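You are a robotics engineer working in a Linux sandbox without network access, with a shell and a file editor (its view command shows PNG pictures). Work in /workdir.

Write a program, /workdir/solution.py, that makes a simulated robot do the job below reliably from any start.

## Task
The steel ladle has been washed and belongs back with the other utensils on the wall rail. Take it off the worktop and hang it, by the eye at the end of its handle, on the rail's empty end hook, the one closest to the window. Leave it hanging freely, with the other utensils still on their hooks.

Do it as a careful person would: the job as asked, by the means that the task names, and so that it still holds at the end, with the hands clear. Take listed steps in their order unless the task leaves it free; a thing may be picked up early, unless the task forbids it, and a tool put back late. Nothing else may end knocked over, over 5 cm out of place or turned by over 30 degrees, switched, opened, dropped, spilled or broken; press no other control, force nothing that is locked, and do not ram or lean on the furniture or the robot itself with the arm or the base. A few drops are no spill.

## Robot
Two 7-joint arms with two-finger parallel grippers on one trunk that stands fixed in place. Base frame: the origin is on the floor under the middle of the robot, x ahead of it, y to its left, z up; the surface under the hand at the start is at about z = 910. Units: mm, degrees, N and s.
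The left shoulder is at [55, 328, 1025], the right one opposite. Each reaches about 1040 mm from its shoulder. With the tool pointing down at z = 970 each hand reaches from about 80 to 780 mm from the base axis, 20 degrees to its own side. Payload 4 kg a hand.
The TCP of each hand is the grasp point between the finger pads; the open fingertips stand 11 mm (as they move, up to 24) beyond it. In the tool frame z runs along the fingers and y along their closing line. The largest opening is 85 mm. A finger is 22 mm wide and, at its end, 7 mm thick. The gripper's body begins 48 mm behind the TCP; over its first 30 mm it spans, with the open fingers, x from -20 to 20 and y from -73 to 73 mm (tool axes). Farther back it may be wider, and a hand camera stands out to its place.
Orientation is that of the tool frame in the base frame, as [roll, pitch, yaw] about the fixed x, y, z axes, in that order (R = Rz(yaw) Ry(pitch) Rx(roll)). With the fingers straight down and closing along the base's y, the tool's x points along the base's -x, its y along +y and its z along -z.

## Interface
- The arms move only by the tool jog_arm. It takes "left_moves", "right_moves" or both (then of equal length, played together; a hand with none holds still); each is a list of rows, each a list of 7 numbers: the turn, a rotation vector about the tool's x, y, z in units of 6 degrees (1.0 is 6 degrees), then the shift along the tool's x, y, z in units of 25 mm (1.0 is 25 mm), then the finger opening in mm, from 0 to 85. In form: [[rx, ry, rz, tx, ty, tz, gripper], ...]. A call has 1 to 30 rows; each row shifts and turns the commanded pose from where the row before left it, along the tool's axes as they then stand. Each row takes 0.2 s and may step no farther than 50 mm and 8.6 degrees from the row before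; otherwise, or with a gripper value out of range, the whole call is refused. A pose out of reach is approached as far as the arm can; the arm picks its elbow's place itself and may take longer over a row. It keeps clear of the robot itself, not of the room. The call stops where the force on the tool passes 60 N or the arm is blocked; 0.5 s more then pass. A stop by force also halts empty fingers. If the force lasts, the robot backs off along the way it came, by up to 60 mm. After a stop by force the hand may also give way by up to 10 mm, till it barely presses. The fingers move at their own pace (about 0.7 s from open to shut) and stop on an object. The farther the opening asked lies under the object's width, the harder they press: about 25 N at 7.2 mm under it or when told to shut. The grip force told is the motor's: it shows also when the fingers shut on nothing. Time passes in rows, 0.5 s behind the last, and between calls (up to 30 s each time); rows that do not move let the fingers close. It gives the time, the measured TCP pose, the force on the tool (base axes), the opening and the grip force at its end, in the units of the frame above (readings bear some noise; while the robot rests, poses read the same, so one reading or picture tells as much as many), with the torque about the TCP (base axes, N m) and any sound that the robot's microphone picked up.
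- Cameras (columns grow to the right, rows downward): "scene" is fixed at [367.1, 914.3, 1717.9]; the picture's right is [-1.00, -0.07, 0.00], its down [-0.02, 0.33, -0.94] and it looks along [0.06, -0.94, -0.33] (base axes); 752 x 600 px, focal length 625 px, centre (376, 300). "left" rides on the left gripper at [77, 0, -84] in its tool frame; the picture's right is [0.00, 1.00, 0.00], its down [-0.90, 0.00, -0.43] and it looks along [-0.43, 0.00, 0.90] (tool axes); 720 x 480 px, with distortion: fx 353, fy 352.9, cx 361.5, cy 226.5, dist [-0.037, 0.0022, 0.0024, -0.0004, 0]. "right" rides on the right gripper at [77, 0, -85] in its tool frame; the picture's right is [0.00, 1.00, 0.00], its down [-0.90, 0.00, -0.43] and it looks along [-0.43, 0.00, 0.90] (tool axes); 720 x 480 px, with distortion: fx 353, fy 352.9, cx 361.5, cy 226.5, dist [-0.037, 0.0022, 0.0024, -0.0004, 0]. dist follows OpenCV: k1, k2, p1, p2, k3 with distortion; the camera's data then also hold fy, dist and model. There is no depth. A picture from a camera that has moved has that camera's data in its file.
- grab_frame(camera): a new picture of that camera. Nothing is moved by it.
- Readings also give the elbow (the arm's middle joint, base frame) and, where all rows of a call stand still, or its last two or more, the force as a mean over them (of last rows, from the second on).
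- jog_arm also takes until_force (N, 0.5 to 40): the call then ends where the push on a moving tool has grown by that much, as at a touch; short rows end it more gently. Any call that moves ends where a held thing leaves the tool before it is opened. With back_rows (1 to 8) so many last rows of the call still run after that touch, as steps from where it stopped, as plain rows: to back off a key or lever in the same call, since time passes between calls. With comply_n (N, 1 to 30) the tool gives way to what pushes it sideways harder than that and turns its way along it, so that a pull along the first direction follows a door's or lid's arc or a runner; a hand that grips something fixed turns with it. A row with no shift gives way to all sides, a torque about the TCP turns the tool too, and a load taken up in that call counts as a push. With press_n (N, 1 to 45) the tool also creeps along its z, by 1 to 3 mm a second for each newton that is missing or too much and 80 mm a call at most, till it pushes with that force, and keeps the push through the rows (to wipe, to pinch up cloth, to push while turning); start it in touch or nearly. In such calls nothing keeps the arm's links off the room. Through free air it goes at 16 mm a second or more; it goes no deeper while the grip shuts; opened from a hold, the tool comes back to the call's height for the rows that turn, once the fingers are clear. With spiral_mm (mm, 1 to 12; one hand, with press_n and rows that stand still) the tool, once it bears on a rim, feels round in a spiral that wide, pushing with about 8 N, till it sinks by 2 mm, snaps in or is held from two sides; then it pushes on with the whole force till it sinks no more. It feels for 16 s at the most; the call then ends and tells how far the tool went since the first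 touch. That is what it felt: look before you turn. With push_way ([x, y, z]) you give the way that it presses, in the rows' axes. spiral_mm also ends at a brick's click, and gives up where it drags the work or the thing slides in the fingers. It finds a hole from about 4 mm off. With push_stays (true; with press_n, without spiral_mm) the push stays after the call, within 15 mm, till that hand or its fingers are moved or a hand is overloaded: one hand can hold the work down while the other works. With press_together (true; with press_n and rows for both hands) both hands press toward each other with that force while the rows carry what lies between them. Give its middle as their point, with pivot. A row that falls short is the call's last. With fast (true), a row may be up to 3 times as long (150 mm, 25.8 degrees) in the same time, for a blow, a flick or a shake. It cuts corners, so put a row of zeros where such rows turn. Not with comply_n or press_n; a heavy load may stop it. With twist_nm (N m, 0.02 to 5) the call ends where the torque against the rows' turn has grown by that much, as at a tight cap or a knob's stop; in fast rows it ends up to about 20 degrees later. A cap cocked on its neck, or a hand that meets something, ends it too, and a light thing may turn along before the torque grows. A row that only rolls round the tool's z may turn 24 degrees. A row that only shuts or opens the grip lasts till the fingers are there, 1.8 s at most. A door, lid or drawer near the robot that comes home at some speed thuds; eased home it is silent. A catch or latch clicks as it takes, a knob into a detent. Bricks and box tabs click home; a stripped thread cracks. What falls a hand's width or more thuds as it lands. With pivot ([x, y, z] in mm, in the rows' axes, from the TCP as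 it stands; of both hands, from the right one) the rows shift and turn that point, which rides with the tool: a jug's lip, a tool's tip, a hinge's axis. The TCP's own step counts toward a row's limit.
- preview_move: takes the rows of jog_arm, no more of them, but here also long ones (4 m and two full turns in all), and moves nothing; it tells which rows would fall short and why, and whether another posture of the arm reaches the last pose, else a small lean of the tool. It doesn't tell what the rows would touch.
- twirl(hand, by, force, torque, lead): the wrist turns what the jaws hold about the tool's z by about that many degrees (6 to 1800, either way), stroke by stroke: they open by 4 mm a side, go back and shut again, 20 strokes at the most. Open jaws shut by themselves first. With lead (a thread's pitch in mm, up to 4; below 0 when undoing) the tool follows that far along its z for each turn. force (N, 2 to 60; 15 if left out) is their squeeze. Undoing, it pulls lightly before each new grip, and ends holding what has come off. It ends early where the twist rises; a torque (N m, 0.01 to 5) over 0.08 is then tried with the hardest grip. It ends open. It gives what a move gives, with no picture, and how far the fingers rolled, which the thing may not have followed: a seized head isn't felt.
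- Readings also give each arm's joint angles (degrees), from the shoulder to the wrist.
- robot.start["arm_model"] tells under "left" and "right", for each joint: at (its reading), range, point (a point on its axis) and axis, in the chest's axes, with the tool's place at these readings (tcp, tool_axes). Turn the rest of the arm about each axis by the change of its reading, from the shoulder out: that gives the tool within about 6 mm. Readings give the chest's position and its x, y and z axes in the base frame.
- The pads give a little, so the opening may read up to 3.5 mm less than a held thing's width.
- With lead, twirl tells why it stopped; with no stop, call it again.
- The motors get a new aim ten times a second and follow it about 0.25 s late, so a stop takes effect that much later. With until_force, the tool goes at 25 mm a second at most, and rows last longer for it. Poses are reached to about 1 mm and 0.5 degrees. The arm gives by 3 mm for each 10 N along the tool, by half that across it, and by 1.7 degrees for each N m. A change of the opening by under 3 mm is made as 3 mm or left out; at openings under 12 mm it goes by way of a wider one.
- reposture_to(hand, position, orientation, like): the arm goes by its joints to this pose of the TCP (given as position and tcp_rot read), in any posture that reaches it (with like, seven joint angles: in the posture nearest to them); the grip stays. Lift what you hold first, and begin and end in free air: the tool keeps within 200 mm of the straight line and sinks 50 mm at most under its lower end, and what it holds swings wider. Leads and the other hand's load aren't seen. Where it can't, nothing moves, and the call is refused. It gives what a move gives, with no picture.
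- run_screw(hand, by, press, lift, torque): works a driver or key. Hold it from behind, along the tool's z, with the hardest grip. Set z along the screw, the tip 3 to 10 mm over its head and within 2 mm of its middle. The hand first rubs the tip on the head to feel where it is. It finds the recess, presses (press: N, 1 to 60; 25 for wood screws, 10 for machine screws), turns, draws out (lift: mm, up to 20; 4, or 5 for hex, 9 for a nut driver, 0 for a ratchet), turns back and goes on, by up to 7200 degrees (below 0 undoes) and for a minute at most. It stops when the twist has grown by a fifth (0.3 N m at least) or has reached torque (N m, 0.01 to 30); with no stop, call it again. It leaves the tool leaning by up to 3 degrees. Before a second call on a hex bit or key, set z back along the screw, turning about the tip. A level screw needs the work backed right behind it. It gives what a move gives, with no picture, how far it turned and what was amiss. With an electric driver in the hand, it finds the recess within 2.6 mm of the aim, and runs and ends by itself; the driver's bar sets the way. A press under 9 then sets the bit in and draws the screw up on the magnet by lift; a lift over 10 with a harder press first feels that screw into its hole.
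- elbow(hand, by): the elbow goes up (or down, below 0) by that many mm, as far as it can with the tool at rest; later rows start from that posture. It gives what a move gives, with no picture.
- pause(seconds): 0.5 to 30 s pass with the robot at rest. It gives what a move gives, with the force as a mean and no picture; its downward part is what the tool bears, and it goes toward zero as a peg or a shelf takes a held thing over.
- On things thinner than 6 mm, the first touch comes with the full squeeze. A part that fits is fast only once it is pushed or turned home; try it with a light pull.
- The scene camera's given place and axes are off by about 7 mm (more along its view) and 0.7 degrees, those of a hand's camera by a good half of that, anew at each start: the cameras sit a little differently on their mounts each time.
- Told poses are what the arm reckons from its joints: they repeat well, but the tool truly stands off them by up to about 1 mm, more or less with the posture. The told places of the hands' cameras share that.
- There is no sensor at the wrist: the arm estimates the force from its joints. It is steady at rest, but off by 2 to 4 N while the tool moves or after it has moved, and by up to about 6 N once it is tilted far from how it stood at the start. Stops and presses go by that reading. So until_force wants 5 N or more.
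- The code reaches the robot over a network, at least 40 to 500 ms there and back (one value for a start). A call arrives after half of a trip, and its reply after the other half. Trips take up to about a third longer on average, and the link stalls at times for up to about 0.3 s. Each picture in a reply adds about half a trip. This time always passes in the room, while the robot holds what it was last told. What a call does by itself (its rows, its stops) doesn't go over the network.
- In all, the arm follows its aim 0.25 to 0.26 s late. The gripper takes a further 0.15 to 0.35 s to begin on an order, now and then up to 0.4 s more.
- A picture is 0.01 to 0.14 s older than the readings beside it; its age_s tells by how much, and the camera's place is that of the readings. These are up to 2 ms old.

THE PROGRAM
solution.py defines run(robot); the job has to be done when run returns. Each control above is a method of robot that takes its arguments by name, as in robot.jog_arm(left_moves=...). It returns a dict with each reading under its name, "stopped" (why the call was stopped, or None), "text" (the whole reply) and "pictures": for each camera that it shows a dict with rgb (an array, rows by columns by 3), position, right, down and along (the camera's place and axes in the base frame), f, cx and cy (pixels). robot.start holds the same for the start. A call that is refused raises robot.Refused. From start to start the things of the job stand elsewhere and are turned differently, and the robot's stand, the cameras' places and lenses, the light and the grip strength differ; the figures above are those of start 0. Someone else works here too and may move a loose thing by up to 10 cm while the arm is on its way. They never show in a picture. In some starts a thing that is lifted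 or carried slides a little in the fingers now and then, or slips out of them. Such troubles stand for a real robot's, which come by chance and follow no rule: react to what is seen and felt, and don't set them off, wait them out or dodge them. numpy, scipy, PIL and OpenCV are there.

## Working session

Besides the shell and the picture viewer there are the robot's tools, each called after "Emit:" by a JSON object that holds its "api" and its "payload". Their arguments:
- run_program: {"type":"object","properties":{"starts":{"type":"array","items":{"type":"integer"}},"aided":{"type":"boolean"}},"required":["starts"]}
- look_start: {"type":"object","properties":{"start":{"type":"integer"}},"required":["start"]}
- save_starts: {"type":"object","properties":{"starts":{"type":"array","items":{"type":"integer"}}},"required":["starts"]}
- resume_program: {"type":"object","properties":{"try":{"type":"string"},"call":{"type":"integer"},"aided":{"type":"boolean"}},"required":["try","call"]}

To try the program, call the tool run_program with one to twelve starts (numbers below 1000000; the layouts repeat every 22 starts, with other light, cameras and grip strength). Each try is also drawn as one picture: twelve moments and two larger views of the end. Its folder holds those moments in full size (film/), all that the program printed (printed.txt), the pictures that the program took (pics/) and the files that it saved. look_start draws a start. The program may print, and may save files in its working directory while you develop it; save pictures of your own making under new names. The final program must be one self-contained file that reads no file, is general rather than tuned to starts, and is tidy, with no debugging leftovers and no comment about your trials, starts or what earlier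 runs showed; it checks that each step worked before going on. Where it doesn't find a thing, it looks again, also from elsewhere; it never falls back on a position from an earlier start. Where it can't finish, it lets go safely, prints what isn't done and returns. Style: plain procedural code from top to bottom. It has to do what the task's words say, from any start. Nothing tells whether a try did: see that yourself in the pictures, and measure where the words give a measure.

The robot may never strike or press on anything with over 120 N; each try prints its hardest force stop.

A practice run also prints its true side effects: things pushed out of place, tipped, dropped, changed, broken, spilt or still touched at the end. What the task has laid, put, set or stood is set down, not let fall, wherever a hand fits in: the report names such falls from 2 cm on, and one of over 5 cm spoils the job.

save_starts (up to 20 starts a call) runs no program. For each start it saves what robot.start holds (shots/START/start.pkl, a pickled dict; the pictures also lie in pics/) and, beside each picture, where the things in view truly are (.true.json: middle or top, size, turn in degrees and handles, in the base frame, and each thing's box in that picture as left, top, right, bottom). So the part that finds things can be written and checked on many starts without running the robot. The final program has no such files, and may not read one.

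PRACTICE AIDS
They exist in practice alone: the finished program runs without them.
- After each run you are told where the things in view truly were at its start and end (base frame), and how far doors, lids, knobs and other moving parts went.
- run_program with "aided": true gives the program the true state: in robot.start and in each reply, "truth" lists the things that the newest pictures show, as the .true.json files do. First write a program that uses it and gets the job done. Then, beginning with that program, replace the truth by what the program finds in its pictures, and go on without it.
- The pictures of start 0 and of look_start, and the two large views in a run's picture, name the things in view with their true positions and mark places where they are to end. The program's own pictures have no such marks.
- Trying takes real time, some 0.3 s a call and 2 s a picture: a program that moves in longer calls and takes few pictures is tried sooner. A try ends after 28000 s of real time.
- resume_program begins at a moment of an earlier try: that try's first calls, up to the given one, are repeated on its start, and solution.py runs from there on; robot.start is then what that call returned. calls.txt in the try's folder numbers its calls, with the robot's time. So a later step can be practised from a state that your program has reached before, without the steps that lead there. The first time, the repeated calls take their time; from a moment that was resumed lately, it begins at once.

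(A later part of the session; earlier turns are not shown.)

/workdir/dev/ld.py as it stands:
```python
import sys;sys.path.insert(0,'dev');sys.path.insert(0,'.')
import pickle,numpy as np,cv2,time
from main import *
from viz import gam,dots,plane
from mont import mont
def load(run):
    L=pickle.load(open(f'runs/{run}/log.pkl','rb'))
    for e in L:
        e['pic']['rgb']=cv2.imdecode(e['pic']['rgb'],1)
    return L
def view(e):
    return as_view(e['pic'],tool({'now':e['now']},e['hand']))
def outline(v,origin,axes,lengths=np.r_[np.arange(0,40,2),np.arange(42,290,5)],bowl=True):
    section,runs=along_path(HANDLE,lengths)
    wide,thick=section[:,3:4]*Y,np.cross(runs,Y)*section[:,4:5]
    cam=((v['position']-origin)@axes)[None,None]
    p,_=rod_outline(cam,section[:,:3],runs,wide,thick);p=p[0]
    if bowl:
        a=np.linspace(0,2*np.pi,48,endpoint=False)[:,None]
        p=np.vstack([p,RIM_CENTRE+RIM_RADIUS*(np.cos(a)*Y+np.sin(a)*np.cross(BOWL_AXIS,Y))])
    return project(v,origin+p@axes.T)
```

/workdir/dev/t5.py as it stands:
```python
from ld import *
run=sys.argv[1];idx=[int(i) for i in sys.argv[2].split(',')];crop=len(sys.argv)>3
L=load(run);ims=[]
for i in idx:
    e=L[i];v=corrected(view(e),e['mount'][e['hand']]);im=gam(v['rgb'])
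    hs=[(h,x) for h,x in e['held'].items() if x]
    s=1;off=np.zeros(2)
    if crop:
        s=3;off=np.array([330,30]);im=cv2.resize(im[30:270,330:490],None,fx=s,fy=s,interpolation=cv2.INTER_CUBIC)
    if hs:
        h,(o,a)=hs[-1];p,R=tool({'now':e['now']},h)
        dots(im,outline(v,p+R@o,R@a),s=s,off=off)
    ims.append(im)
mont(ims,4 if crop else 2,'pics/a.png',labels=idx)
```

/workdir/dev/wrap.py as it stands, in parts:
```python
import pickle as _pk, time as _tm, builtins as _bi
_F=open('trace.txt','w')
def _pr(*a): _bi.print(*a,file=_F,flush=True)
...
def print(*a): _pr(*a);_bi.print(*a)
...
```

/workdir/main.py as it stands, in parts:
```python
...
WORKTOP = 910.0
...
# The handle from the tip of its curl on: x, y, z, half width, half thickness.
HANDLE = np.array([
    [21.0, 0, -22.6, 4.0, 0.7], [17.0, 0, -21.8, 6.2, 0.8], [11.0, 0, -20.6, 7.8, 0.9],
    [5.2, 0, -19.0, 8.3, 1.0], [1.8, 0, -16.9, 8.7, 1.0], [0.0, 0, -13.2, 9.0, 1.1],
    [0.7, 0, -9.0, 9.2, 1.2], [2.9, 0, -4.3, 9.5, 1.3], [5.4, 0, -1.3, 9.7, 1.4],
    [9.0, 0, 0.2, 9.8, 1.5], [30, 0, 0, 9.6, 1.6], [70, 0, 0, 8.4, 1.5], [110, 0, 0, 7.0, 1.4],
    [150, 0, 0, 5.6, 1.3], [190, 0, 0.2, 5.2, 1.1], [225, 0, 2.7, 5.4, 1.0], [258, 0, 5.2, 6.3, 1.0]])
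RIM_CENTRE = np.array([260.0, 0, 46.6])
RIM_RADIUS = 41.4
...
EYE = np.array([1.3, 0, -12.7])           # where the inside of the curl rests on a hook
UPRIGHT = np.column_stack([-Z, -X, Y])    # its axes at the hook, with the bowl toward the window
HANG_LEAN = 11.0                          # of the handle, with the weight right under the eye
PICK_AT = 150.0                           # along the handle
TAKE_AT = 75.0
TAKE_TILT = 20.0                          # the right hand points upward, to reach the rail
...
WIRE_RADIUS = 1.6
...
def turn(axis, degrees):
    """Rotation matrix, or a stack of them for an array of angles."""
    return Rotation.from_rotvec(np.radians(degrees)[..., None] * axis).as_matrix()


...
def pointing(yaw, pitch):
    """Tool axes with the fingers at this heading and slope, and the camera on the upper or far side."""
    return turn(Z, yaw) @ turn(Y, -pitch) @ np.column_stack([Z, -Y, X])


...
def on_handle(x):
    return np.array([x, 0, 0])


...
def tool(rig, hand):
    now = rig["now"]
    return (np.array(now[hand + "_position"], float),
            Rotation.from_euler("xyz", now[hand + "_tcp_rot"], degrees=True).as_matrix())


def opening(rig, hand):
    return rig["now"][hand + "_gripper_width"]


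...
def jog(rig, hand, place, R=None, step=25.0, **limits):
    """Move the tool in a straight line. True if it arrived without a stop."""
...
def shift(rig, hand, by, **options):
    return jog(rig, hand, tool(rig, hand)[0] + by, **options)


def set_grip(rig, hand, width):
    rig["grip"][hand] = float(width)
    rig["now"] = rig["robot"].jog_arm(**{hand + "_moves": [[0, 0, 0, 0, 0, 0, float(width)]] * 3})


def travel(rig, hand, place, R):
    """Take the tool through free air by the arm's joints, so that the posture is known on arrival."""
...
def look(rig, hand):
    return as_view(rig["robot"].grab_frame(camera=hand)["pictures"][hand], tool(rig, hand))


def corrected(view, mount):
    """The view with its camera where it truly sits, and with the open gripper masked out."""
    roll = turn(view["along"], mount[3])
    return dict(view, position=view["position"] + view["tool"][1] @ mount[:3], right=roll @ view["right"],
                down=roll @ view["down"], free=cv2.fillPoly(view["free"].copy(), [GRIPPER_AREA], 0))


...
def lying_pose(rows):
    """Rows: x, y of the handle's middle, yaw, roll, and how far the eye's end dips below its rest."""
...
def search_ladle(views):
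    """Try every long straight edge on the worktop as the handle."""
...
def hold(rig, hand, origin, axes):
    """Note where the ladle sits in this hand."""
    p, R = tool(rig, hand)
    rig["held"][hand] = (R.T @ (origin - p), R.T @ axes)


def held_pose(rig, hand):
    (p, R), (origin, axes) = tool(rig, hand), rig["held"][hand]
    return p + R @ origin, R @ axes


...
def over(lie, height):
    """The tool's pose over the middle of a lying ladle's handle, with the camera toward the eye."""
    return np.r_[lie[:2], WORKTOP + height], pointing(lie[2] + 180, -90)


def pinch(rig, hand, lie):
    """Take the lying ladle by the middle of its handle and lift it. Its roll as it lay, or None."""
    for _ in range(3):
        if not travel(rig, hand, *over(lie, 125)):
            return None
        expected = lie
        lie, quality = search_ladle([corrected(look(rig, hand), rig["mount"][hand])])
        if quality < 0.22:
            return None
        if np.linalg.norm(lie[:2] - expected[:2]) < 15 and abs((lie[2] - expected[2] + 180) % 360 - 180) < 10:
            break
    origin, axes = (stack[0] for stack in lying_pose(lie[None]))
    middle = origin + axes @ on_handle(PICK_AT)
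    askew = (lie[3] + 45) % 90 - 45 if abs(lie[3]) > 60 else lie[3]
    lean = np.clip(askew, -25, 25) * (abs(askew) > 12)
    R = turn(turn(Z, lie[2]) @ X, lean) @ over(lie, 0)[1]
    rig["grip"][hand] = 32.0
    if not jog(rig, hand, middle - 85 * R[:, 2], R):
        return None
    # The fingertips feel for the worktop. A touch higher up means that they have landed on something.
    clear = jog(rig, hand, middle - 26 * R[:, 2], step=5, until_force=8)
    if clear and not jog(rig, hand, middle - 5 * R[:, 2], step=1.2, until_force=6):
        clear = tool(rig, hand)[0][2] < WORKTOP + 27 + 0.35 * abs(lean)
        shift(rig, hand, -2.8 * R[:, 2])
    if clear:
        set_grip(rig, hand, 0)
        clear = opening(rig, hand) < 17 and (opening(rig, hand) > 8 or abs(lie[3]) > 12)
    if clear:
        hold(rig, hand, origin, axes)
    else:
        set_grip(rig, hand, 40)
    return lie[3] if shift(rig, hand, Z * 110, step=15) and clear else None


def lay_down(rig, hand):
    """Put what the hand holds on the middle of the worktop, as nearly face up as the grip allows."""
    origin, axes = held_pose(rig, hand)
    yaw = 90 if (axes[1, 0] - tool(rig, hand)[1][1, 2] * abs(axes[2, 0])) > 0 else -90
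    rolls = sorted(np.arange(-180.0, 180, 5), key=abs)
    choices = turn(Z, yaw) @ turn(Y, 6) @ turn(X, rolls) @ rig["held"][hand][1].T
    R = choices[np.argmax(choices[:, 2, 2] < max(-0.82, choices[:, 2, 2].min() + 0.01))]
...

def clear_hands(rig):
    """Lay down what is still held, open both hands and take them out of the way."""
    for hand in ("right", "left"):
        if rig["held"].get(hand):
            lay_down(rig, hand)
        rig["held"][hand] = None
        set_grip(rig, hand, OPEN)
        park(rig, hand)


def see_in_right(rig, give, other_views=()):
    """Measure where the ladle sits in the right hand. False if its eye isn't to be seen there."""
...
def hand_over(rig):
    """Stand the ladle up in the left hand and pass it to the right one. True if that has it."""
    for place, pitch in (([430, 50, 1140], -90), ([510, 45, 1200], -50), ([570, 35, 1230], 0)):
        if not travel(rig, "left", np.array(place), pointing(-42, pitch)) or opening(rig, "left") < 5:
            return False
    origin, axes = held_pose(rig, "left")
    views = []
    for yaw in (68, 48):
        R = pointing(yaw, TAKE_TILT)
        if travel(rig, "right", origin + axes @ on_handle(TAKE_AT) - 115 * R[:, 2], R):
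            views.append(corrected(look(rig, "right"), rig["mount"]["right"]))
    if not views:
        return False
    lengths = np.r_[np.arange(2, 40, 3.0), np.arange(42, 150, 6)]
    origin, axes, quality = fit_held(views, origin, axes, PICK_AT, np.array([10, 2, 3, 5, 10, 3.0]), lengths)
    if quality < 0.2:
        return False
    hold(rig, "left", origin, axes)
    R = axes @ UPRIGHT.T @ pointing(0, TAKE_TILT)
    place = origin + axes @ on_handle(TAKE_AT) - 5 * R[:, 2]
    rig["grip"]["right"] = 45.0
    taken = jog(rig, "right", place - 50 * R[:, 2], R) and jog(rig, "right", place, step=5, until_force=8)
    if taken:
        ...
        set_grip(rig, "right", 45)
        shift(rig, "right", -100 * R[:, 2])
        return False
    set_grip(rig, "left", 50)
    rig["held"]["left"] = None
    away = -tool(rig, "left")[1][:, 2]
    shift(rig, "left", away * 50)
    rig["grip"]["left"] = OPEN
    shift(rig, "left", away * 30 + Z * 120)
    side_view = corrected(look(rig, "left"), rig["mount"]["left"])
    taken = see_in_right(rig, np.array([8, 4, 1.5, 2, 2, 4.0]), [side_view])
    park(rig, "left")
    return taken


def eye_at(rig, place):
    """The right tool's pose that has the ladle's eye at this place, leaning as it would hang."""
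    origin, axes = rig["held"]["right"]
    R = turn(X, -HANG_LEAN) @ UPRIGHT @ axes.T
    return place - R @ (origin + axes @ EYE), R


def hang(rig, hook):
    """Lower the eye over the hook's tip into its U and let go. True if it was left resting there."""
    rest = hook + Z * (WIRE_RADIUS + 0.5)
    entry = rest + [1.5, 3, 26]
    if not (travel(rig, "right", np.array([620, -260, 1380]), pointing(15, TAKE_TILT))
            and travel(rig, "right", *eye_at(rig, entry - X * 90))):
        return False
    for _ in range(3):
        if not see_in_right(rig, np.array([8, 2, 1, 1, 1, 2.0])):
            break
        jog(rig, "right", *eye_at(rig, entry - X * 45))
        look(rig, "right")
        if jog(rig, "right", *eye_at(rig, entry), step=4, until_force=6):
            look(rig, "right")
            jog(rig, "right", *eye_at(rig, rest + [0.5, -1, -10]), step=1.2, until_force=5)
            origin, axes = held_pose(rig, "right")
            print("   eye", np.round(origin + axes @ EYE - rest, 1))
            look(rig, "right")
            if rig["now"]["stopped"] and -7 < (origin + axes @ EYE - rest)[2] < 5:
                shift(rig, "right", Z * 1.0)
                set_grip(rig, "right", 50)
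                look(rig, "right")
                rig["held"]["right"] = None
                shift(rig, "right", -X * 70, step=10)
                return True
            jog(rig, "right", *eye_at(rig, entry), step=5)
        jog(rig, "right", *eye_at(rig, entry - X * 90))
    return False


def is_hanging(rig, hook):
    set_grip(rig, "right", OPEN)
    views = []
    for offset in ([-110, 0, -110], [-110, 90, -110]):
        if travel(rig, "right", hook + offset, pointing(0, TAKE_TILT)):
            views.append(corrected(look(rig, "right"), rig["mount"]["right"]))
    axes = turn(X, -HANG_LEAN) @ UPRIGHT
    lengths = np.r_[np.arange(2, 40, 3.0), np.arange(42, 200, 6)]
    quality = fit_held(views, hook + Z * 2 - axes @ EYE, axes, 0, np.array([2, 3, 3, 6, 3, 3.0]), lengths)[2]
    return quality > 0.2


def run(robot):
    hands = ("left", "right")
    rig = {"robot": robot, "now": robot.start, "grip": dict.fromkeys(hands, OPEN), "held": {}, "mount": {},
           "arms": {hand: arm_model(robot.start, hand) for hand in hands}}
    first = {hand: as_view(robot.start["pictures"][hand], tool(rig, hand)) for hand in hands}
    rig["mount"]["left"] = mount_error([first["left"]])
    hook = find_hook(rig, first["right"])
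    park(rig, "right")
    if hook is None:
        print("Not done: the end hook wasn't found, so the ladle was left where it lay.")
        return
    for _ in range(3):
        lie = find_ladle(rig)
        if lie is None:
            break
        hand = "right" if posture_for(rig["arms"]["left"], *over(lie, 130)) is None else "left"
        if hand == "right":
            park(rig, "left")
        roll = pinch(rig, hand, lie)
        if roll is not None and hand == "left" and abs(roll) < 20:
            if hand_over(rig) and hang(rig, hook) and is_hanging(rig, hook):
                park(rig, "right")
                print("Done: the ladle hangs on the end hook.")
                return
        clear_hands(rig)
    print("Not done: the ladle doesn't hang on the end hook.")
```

View /workdir/pics/a.png

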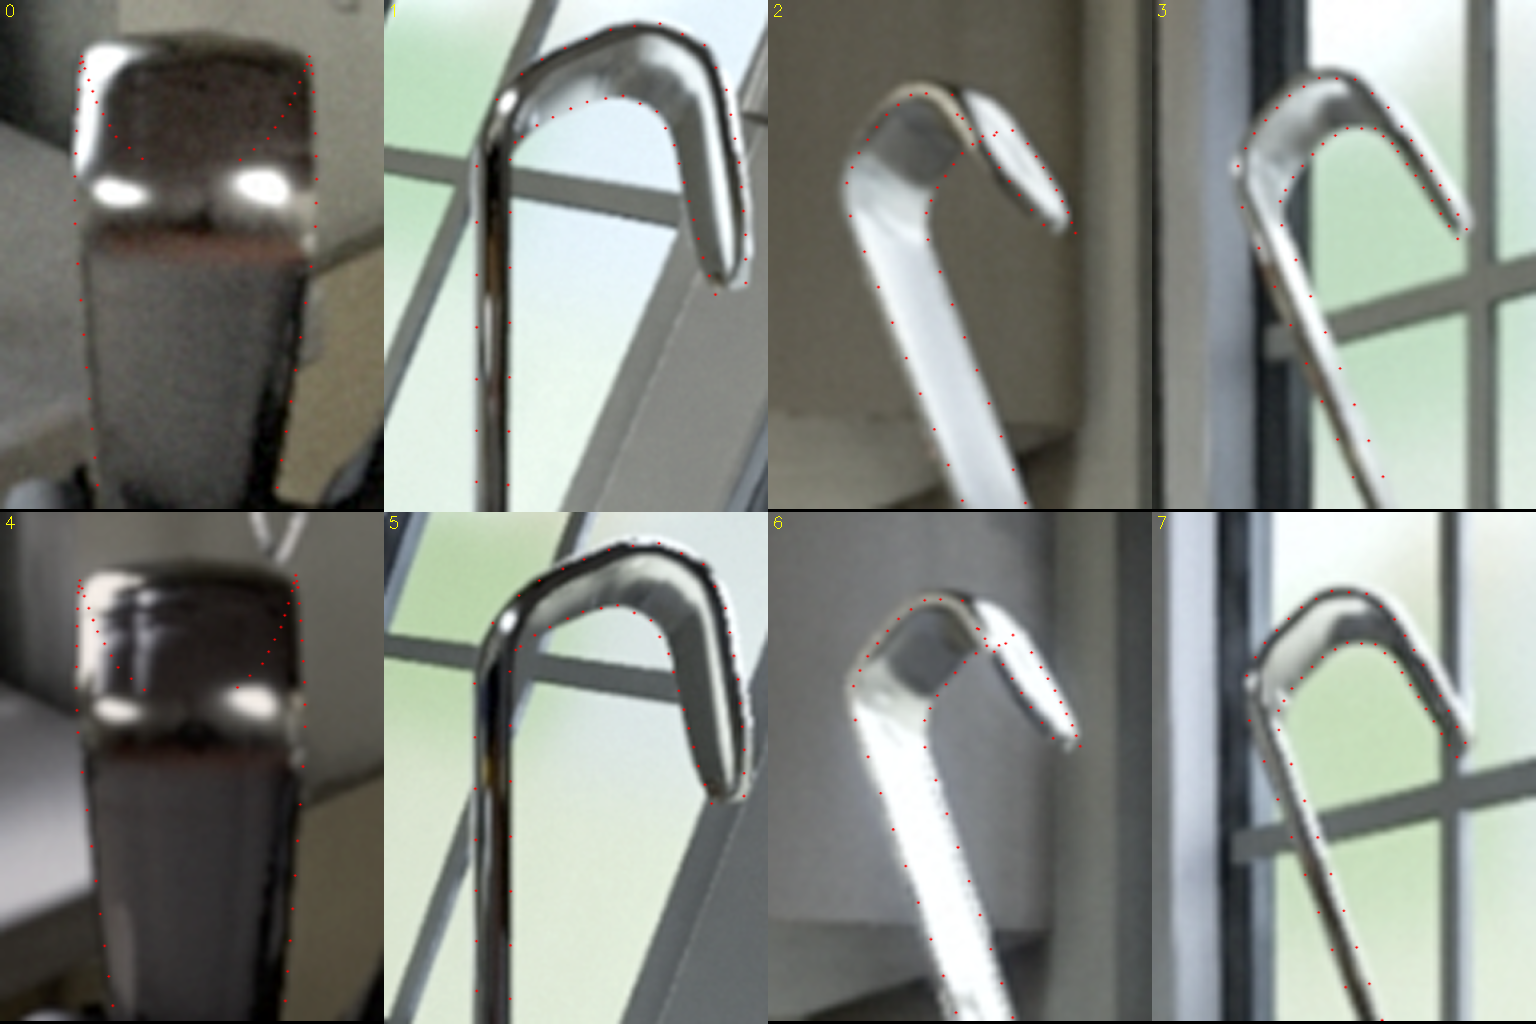

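```bash
cd /workdir && python3 - <<'E'
s=open('main.py').read()
a=s.index('HANDLE = np.array([');b=s.index('RIM_CENTRE =')
s=s[:a]+'''HANDLE = np.array([
    [20.5, 0, -22.6, 4.8, 0.8], [16.9, 0, -21.9, 7.3, 0.9], [11.0, 0, -20.7, 9.0, 1.0],
    [5.2, 0, -19.1, 9.9, 1.0], [1.7, 0, -17.2, 10.0, 1.1], [0.1, 0, -13.4, 10.0, 1.2],
    [0.8, 0, -9.2, 10.0, 1.3], [3.0, 0, -4.4, 10.0, 1.4], [5.4, 0, -1.3, 10.0, 1.5],
    [8.9, 0, 0.1, 9.9, 1.5], [30, 0, 0, 9.4, 1.5], [70, 0, 0, 8.2, 1.3], [110, 0, 0, 6.8, 1.2],
    [150, 0, 0, 5.6, 1.2], [190, 0, 0.2, 5.2, 1.1], [225, 0, 2.7, 5.4, 1.0], [258, 0, 5.2, 6.3, 1.0]])
'''+s[b:]
s=s.replace('PICK_AT = 150.0 ','PICK_AT = 172.0 ')
a=s.index('def pinch(');b=s.index('def clear_hands(')
s=s[:a]+'''def pinch(rig, hand, lie):
    """Take the lying ladle by the neck of its handle and lift it. True if it is held."""
    for _ in range(3):
        if not travel(rig, hand, *over(lie, 125)):
            return False
        expected = lie
        lie, quality = search_ladle([corrected(look(rig, hand), rig["mount"][hand])])
        if quality < 0.22:
            return False
        if np.linalg.norm(lie[:2] - expected[:2]) < 15 and abs((lie[2] - expected[2] + 180) % 360 - 180) < 10:
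            break
    origin, axes = (stack[0] for stack in lying_pose(lie[None]))
    neck = origin + axes @ on_handle(PICK_AT)
    rig["grip"][hand] = 32.0
    if not jog(rig, hand, np.r_[neck[:2], WORKTOP + 100], over(lie, 0)[1]):
        return False
    # The fingertips feel for the worktop. A touch higher up means that they have landed on something.
    down = jog(rig, hand, np.r_[neck[:2], max(neck[2] + 10, WORKTOP + 34)], step=5, until_force=8)
    if down and not jog(rig, hand, neck + Z * 7, step=1.2, until_force=6):
        down = tool(rig, hand)[0][2] < WORKTOP + 27
        shift(rig, hand, Z * 2.8)
    if down:
        set_grip(rig, hand, 0)
    if not down or not 1.5 < opening(rig, hand) < 17:
        set_grip(rig, hand, 36)
        shift(rig, hand, Z * 100)
        return False
    hold(rig, hand, origin, axes)
    shift(rig, hand, Z * 100, step=15)
    # The fingers square the handle: to its edges if it lay face up or down, else to its faces.
    roll = 180 * round(lie[3] / 180) if opening(rig, hand) > 8 else 90 * np.sign(np.sin(np.radians(lie[3])) + 1e-6)
    origin, axes = held_pose(rig, hand)
    squared = axes @ turn(X, roll - lie[3])
    hold(rig, hand, origin, squared)
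    return opening(rig, hand) > 1.5


def lay_down(rig, hand, lean=60):
    """Put what the hand holds on the middle of the worktop, as nearly face up as the grip allows."""
    origin, axes = rig["held"][hand]
    inward = -1 if hand == "left" else 1
    poses = [turn(Z, yaw) @ turn(Y, 4) @ turn(X, roll) @ axes.T
             for roll in sorted(np.arange(-180.0, 180, 5), key=abs) for yaw in (180, 0)]
    R = next(R for R in poses if R[2, 2] < -0.48 and R[1, 2] * inward > -0.3)
    place = np.array([425, 60, WORKTOP + 130]) - R @ (origin + axes @ on_handle(150))
    if not travel(rig, hand, place, R):
        return False
    if jog(rig, hand, place - Z * 100, step=5, until_force=8):
        jog(rig, hand, place - Z * 130, step=1.2, until_force=6)
    shift(rig, hand, Z * (2.5 + 5 * abs(R[2, 1])))
    set_grip(rig, hand, opening(rig, hand) + 14)
    shift(rig, hand, -40 * R[:, 2], step=8)
    shift(rig, hand, Z * 100)
    return True


'''+s[b:]
s=s.replace('''np.array([10, 2, 3, 5, 10, 3.0]), lengths)''','''np.array([10, 1, 3, 5, 12, 0.7]), lengths)''')
s=s.replace("([570, 35, 1230], 0)","([570, 35, 1220], 0)").replace("away * 30 + Z * 120","away * 30 + Z * 140")
a=s.index('def eye_at(');b=s.index('def is_hanging(')
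s=s[:a]+'''def eye_at(rig, place):
    """The right tool's pose that has the ladle's eye at this place, leaning as it would hang."""
    origin, axes = rig["held"]["right"]
    R = turn(Y, 3) @ turn(X, -HANG_LEAN) @ UPRIGHT @ axes.T
    return place - R @ (origin + axes @ EYE), R


def hang(rig, hook):
    """Lower the eye over the hook's tip into its U and let go. True if it was left resting there."""
    rest = hook + Z * (WIRE_RADIUS + 0.5)
    entry = rest + [0, 1.5, 28]
    if not (travel(rig, "right", np.array([620, -260, 1380]), pointing(15, TAKE_TILT))
            and travel(rig, "right", *eye_at(rig, entry - X * 90))):
        return False
    # The U is hardly longer than the eye is wide. So the eye goes on till the hook's shank stops it,
    # which swivels the handle a little between the pads, and comes down along the shank.
    for beyond in (6, 10, 15):
        if not see_in_right(rig, np.array([8, 0.5, 0.7, 0.5, 0.7, 0.5])):
            break
        jog(rig, "right", *eye_at(rig, entry - X * 45))
        if jog(rig, "right", *eye_at(rig, entry - X * 8), step=3, until_force=6):
            jog(rig, "right", *eye_at(rig, entry + X * beyond), step=1.5, until_force=6)
            print("   push", np.round(held_pose(rig, "right")[0] + held_pose(rig, "right")[1] @ EYE - rest, 1))
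            look(rig, "right")
            shift(rig, "right", -X * 1.5)
            shift(rig, "right", np.array([-1.5, -2, -38]), step=1.2, until_force=5)
            origin, axes = held_pose(rig, "right")
            print("   eye", np.round(origin + axes @ EYE - rest, 1))
            look(rig, "right")
            if rig["now"]["stopped"] and -7 < (origin + axes @ EYE - rest)[2] < 9:
                shift(rig, "right", Z * 0.5)
                set_grip(rig, "right", 50)
                look(rig, "right")
                rig["held"]["right"] = None
                shift(rig, "right", -X * 70, step=10)
                return True
            shift(rig, "right", Z * (entry - origin - axes @ EYE)[2], step=5)
        jog(rig, "right", *eye_at(rig, entry - X * 90), step=10)
    return False


'''+s[b:]
s=s.replace('''        roll = pinch(rig, hand, lie)
        if roll is not None and hand == "left" and abs(roll) < 20:
''','''        if pinch(rig, hand, lie) and hand == "left" and held_pose(rig, hand)[1][2, 2] > 0.7:
''')
open('main.py','w').write(s)
w=open('dev/wrap.py').read()
w=w.replace("_F=open(","import warnings as _w;_w.simplefilter('ignore')\n_F=open(")
open('dev/wrap.py','w').write(w)
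E
cat main.py dev/wrap.py > solution.py
```

```text
(no output)
```

Emit:
{"api": "run_program", "payload": {"starts": [16,7], "aided": true}}

```text
start 16: the program ran to its end; ended at 179 s after 80 calls; force stops 0; side effects: none; picture: runs/011_start16/film.png
truly, at the start (base frame, mm): ladle middle [405.0, 9.0, 954.0], turned -95.0 degrees; left utensil rail hook top [842.0, -430.0, 1555.0], turned -90.0 degrees; dishwasher tablet middle [580.0, -191.0, 917.0], turned 90.0 degrees; greasy plate middle [650.0, 300.0, 920.0], turned 90.0 degrees; dishwasher tablet middle [580.0, -71.0, 917.0], turned 140.0 degrees
truly, at the end (base frame, mm): ladle middle [847.0, -411.0, 1405.0], turned -72.0 degrees; left utensil rail hook top [842.0, -430.0, 1555.0], turned -90.0 degrees; whisk middle [843.0, -537.0, 1412.0], turned 92.0 degrees; greasy plate middle [650.0, 300.0, 920.0], turned 90.0 degrees; slotted spoon middle [842.0, -730.0, 1397.0], turned 173.0 degrees
truly, parts that move: top kitchen sink unit drawer slides from 0 (shut) to 475 (open) mm: 0 at the start, 0 to 0 on the way, 0 at the end; second kitchen sink unit drawer slides from 0 (shut) to 475 (open) mm: 0 at the start, 0 to 0 on the way, 0 at the end; kitchen window handle turns from 0 (shut) to 90 (open) degrees: 0 at the start, 0 to 0 on the way, 0 at the end; tap spout turns from 0 (shut) to 60 (open) degrees: 0 at the start, 0 to 0 on the way, 0 at the end
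   push [ 5.3  1.3 28.7]
   eye [ 4.3  1.5 20.5]
   push [10.1  1.5 28.1]
   eye [7.8 1.  7.2]
Done: the ladle hangs on the end hook.

start 7: the program ran to its end; ended at 192 s after 92 calls; force stops 0; side effects: none; picture: runs/011_start7/film.png
truly, at the start (base frame, mm): ladle middle [317.0, -284.0, 954.0], turned 56.0 degrees; left utensil rail hook top [792.0, -480.0, 1555.0], turned -90.0 degrees; dishwasher tablet middle [530.0, -241.0, 917.0], turned 90.0 degrees; dishwasher tablet middle [530.0, -181.0, 917.0], turned 115.0 degrees; greasy plate middle [600.0, 250.0, 920.0], turned 90.0 degrees; dishwasher tablet middle [530.0, -121.0, 917.0], turned 140.0 degrees; top kitchen sink unit drawer middle [416.0, -98.0, 786.0], slid to 0.0 (shut 0.0, open 475.0)
truly, at the end (base frame, mm): ladle middle [797.0, -462.0, 1405.0], turned -75.0 degrees; left utensil rail hook top [792.0, -480.0, 1555.0], turned -90.0 degrees; whisk middle [793.0, -587.0, 1412.0], turned 92.0 degrees; greasy plate middle [600.0, 250.0, 920.0], turned 90.0 degrees; slotted spoon middle [792.0, -780.0, 1397.0], turned 173.0 degrees
truly, parts that move: top kitchen sink unit drawer slides from 0 (shut) to 475 (open) mm: 0 at the start, 0 to 0 on the way, 0 at the end; second kitchen sink unit drawer slides from 0 (shut) to 475 (open) mm: 0 at the start, 0 to 0 on the way, 0 at the end; kitchen window handle turns from 0 (shut) to 90 (open) degrees: 0 at the start, 0 to 0 on the way, 0 at the end; tap spout turns from 0 (shut) to 60 (open) degrees: 0 at the start, 0 to 0 on the way, 0 at the end
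   push [ 3.3  0.7 31. ]
   eye [2.  0.6 1.6]
Done: the ladle hangs on the end hook.
```

```bash
cd /workdir && cp main.py dev/main_v1.py; cut -c1-170 runs/011_start16/trace.txt | sed -n '/pinch/,$p'; grep -A30 "hand_over" runs/011_start7/trace.txt | cut -c1-170;  python3 dev/t5.py 011_start16 13,14,15,16,17,18,19,20 c
```

```text
   pinch True 93.8s
   #31 73.4 rep l [420.8, 16.3, 1088.6] [41, 23, 1, 70, 0, 87, -61] w 12.5 F [0.9, -0.1, -2.2]
   #32 77.8 rep l [430.4, 50.5, 1140.4] [36, 21, -2, 63, 1, 96, 4] w 12.5 F [0.3, -1.5, -0.8]
   #33 81.1 rep l [510.3, 45.0, 1199.5] [25, 3, -2, 88, -13, 50, 20] w 12.5 F [1.6, -0.6, -1.4]
   #34 84.8 rep l [635.3, 97.3, 1198.1] [20, 6, -2, 106, 3, 1, 6] w 12.5 F [1.1, 0.3, 1.7]
   #35 88.4 rep l [570.1, 35.3, 1220.0] [15, 10, -2, 125, 34, -49, -23] w 12.5 F [1.8, -1.8, -0.2]
   #36 92.4 rep r [532.7, -65.8, 1277.1] [-3, 23, -2, 117, 62, -92, -36] w 85.1 F [0.1, -4.9, 4.6]
   #37 pic 8 right {'centre': [555.0, 49.0, 1238.0], 'yaw': -43.0, 'tilt': 97}
   #38 95.4 rep r [500.2, -46.3, 1276.6] [12, 12, -3, 136, 31, -82, -17] w 85.1 F [-0.7, -5.5, 4.3]
   #39 pic 9 right {'centre': [555.0, 49.0, 1238.0], 'yaw': -43.0, 'tilt': 97}
   fit_held [[554.79, 55.63, 1391.72], [177.5, 75.4, -46.0], 0.57] 0.4s
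   #40 97.7 jog r [536.0, 1.4, 1301.2] [16, 14, -3, 124, 32, -72, -6] w 45.1 F [1.3, -4.6, 3.0]
   #41 100.5 jog r [565.0, 38.4, 1317.6] [19, 17, -4, 116, 30, -66, -6] w 45.1 F [-1.3, -3.1, 4.8]
   #42 102.8 jog r [564.8, 38.0, 1317.6] [19, 16, -4, 116, 30, -66, -6] w 3.8 F [-1.7, -2.9, 4.9]
   #43 pic 10 right {'centre': [555.0, 49.0, 1238.0], 'yaw': -43.0, 'tilt': 97}
   fit_held [[555.29, 55.44, 1391.22], [177.3, 75.6, -45.3], 0.74] 0.2s
   see_in_right True 3.0s
   #44 105.6 jog l [570.1, 35.1, 1219.9] [15, 10, -2, 125, 34, -49, -23] w 49.6 F [1.5, -0.1, 2.2]
   #45 107.1 jog l [532.6, 68.3, 1219.6] [12, 4, -1, 132, 39, -53, -26] w 49.6 F [1.7, -1.3, 1.0]
   #46 109.9 jog l [510.8, 88.2, 1359.2] [12, -11, 3, 116, 69, -35, -65] w 85.1 F [0.8, -1.5, 1.3]
   #47 pic 11 left {'centre': [556.0, 49.0, 1238.0], 'yaw': -43.0, 'tilt': 98}
   #48 pic 12 right {'centre': [556.0, 49.0, 1238.0], 'yaw': -43.0, 'tilt': 98}
   fit_held [[552.35, 52.17, 1389.83], [179.5, 75.3, -42.7], 0.63] 0.4s
   see_in_right True 3.3s
   #49 116.1 rep l [581.0, 363.5, 1311.4] [4, -10, 0, 102, 34, 25, -32] w 85.1 F [1.6, -0.9, 0.8]
   #50 120.2 rep l [379.6, 329.7, 1199.9] [3, -10, 2, 89, 1, 86, -1] w 85.1 F [1.7, 0.2, -0.1]
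   hand_over True 244.7s
   #51 123.0 rep r [620.6, -259.1, 1379.8] [4, 2, 5, 121, 19, -55, -17] w 3.5 F [-0.2, -4.2, 4.8]
   #52 125.9 rep r [747.2, -430.2, 1509.3] [-17, 13, 0, 80, 45, -26, -36] w 3.5 F [0.3, -6.3, 5.4]
   #53 pic 13 right {'centre': [739.0, -412.0, 1422.0], 'yaw': -100.0, 'tilt': 94}
   fit_held [[752.09, -417.08, 1575.01], [165.4, 79.0, -104.1], 0.48] 0.2s
   see_in_right True 2.3s
   #54 128.5 jog r [791.9, -428.3, 1517.5] [-15, 19, -2, 70, 47, -21, -38] w 3.5 F [0.4, -4.9, 2.7]
   #55 131.9 jog r [829.8, -429.1, 1517.7] [-16, 24, -4, 61, 54, -18, -42] w 3.5 F [0.7, -4.4, 5.4]
   #56 134.7 jog r [843.0, -429.4, 1518.1] [-15, 26, -4, 58, 54, -17, -42] w 3.5 F [0.3, -6.2, 4.1]
   push [ 5.3  1.3 28.7]
   #57 pic 14 right {'centre': [835.0, -413.0, 1430.0], 'yaw': -99.0, 'tilt': 95}
   #58 137.2 jog r [841.9, -429.6, 1517.1] [-15, 26, -4, 59, 53, -18, -42] w 3.5 F [0.7, -5.7, 5.2]
   #59 140.0 jog r [841.9, -429.3, 1509.9] [-15, 26, -3, 60, 50, -19, -39] w 3.5 F [-2.1, -5.6, 7.6] stopped in row 10 (right hand): the force on the tool changed by as m
   eye [ 4.3  1.5 20.5]
   #60 pic 15 right {'centre': [834.0, -413.0, 1422.0], 'yaw': -99.0, 'tilt': 95}
   #61 141.8 jog r [841.8, -430.6, 1517.4] [-16, 26, -4, 58, 53, -18, -42] w 3.5 F [-0.7, -5.4, 4.7]
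   #62 144.7 jog r [747.2, -429.0, 1516.8] [-18, 13, -2, 78, 47, -25, -37] w 3.5 F [0.5, -5.6, 3.8]
   #63 pic 16 right {'centre': [739.0, -412.0, 1429.0], 'yaw': -100.0, 'tilt': 94}
   fit_held [[751.78, -418.04, 1582.67], [164.4, 80.0, -105.0], 0.51] 0.2s
   see_in_right True 2.5s
   #64 146.7 jog r [792.0, -428.6, 1518.2] [-17, 19, -3, 69, 50, -21, -38] w 3.5 F [-0.3, -5.7, 4.7]
   #65 150.3 jog r [830.2, -426.7, 1517.2] [-16, 24, -6, 61, 55, -17, -42] w 3.5 F [1.5, -6.3, 3.5]
   #66 153.6 jog r [847.7, -428.1, 1517.5] [-16, 27, -6, 57, 57, -16, -43] w 3.5 F [1.0, -4.8, 4.5]
   push [10.1  1.5 28.1]
   #67 pic 17 right {'centre': [839.0, -413.0, 1429.0], 'yaw': -101.0, 'tilt': 96}
   #68 155.2 jog r [846.7, -428.5, 1517.2] [-16, 27, -6, 57, 56, -16, -43] w 3.5 F [0.5, -4.3, 4.5]
   #69 159.9 jog r [845.1, -428.6, 1496.7] [-15, 26, -3, 62, 48, -20, -36] w 3.5 F [2.1, -5.3, 5.0] stopped in row 19 (right hand): the force on the tool changed by as mu
   eye [7.8 1.  7.2]
   #70 pic 18 right {'centre': [836.0, -414.0, 1408.0], 'yaw': -105.0, 'tilt': 96}
   #71 161.5 jog r [845.3, -428.6, 1496.7] [-15, 26, -3, 62, 48, -20, -36] w 3.5 F [5.4, -6.0, 6.9]
   #72 163.5 jog r [844.4, -429.3, 1497.3] [-15, 26, -3, 62, 48, -20, -36] w 49.9 F [-0.4, -6.4, 5.2]
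   #73 pic 19 right {'centre': [847.0, -411.0, 1405.0], 'yaw': -72.0, 'tilt': 95}
   #74 166.6 jog r [774.6, -428.6, 1497.1] [-16, 16, -1, 76, 43, -25, -32] w 49.9 F [1.6, -6.1, 3.9]
   hang True 232.1s
   #75 168.5 jog r [774.6, -428.4, 1497.4] [-16, 16, -1, 76, 43, -25, -32] w 85.1 F [1.7, -6.0, 3.9]
   #76 170.7 rep r [732.7, -430.0, 1443.3] [-15, 13, 1, 95, 22, -41, -22] w 85.1 F [0.3, -6.7, 6.2]
   #77 pic 20 right {'centre': [847.0, -411.0, 1405.0], 'yaw': -72.0, 'tilt': 95}
   #78 173.2 rep r [732.7, -339.9, 1444.0] [-2, 12, 0, 97, 3, -38, -3] w 85.1 F [-0.4, -5.7, 6.2]
   #79 pic 21 right {'centre': [847.0, -411.0, 1405.0], 'yaw': -72.0, 'tilt': 95}
   fit_held [[841.63, -413.75, 1557.0], [-162.3, 76.8, -72.2], 0.5] 0.4s
   is_hanging True 28.8s
   #80 178.6 rep r [559.9, -450.4, 1479.4] [-27, -12, 4, 104, 68, -33, -69] w 85.1 F [-0.2, -5.1, 5.4]
Done: the ladle hangs on the end hook.
   hand_over True 208.5s
   #73 159.3 rep r [619.5, -262.2, 1380.5] [2, 2, 4, 121, 20, -55, -17] w 3.6 F [2.2, 3.4, -0.1]
   #74 162.3 rep r [696.4, -479.9, 1508.2] [-25, 9, 2, 84, 59, -36, -51] w 3.6 F [0.5, 2.4, 0.1]
   #75 pic 15 right {'centre': [694.0, -461.0, 1432.0], 'yaw': -130.0, 'tilt': 94}
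   fit_held [[702.5, -464.45, 1581.23], [165.2, 78.1, -104.4], 0.35] 0.3s
   see_in_right True 2.2s
   #76 164.0 jog r [741.7, -480.3, 1508.4] [-23, 14, 2, 77, 57, -32, -50] w 4.0 F [0.8, 2.5, -0.1]
   #77 167.2 jog r [777.8, -479.6, 1509.0] [-22, 19, 1, 70, 59, -30, -52] w 4.0 F [0.3, 4.0, 0.8]
   #78 169.8 jog r [790.2, -481.3, 1511.8] [-21, 21, 1, 67, 59, -29, -52] w 4.0 F [-1.6, 3.2, -1.7]
   push [ 3.3  0.7 31. ]
   #79 pic 16 right {'centre': [792.0, -462.0, 1435.0], 'yaw': -101.0, 'tilt': 94}
   #80 170.9 jog r [789.8, -481.1, 1511.3] [-21, 21, 1, 67, 60, -29, -53] w 4.0 F [-1.4, 3.5, -1.1]
   #81 176.4 jog r [788.2, -481.3, 1482.4] [-21, 21, 2, 72, 53, -32, -45] w 3.6 F [0.5, 3.2, -0.1] stopped in row 25 (right hand): the force on the tool changed by as muc
   eye [2.  0.6 1.6]
   #82 pic 17 right {'centre': [790.0, -461.0, 1406.0], 'yaw': -103.0, 'tilt': 94}
   #83 177.5 jog r [788.2, -481.3, 1482.4] [-21, 21, 2, 72, 53, -32, -45] w 3.6 F [0.4, 3.4, 0.1]
   #84 179.5 jog r [788.6, -481.2, 1483.0] [-21, 21, 2, 72, 53, -32, -45] w 50.2 F [0.8, 2.1, 1.4]
   #85 pic 18 right {'centre': [796.0, -462.0, 1405.0], 'yaw': -76.0, 'tilt': 95}
   #86 182.0 jog r [718.3, -481.3, 1483.8] [-24, 12, 2, 85, 52, -36, -44] w 50.2 F [1.6, 1.8, 0.6]
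   hang True 128.0s
   #87 183.8 jog r [718.5, -481.2, 1483.3] [-24, 12, 2, 85, 52, -36, -44] w 85.1 F [2.3, 1.7, 0.9]
   #88 185.8 rep r [682.0, -480.2, 1442.8] [-23, 9, 2, 100, 33, -46, -34] w 85.1 F [1.4, 1.7, 1.2]
   #89 pic 19 right {'centre': [797.0, -462.0, 1405.0], 'yaw': -75.0, 'tilt': 95}
   #90 187.8 rep r [682.7, -389.7, 1442.8] [-12, 6, -2, 104, 15, -41, -15] w 85.1 F [2.1, 2.2, 0.9]
   #91 pic 20 right {'centre': [797.0, -462.0, 1405.0], 'yaw': -75.0, 'tilt': 95}
   fit_held [[791.02, -463.86, 1555.34], [-173.6, 77.1, -81.3], 0.55] 0.5s
   is_hanging True 19.0s
   #92 192.1 rep r [559.7, -450.1, 1479.8] [-29, -12, 2, 104, 69, -33, -70] w 85.1 F [3.0, 1.9, 0.8]
Done: the ladle hangs on the end hook.
```

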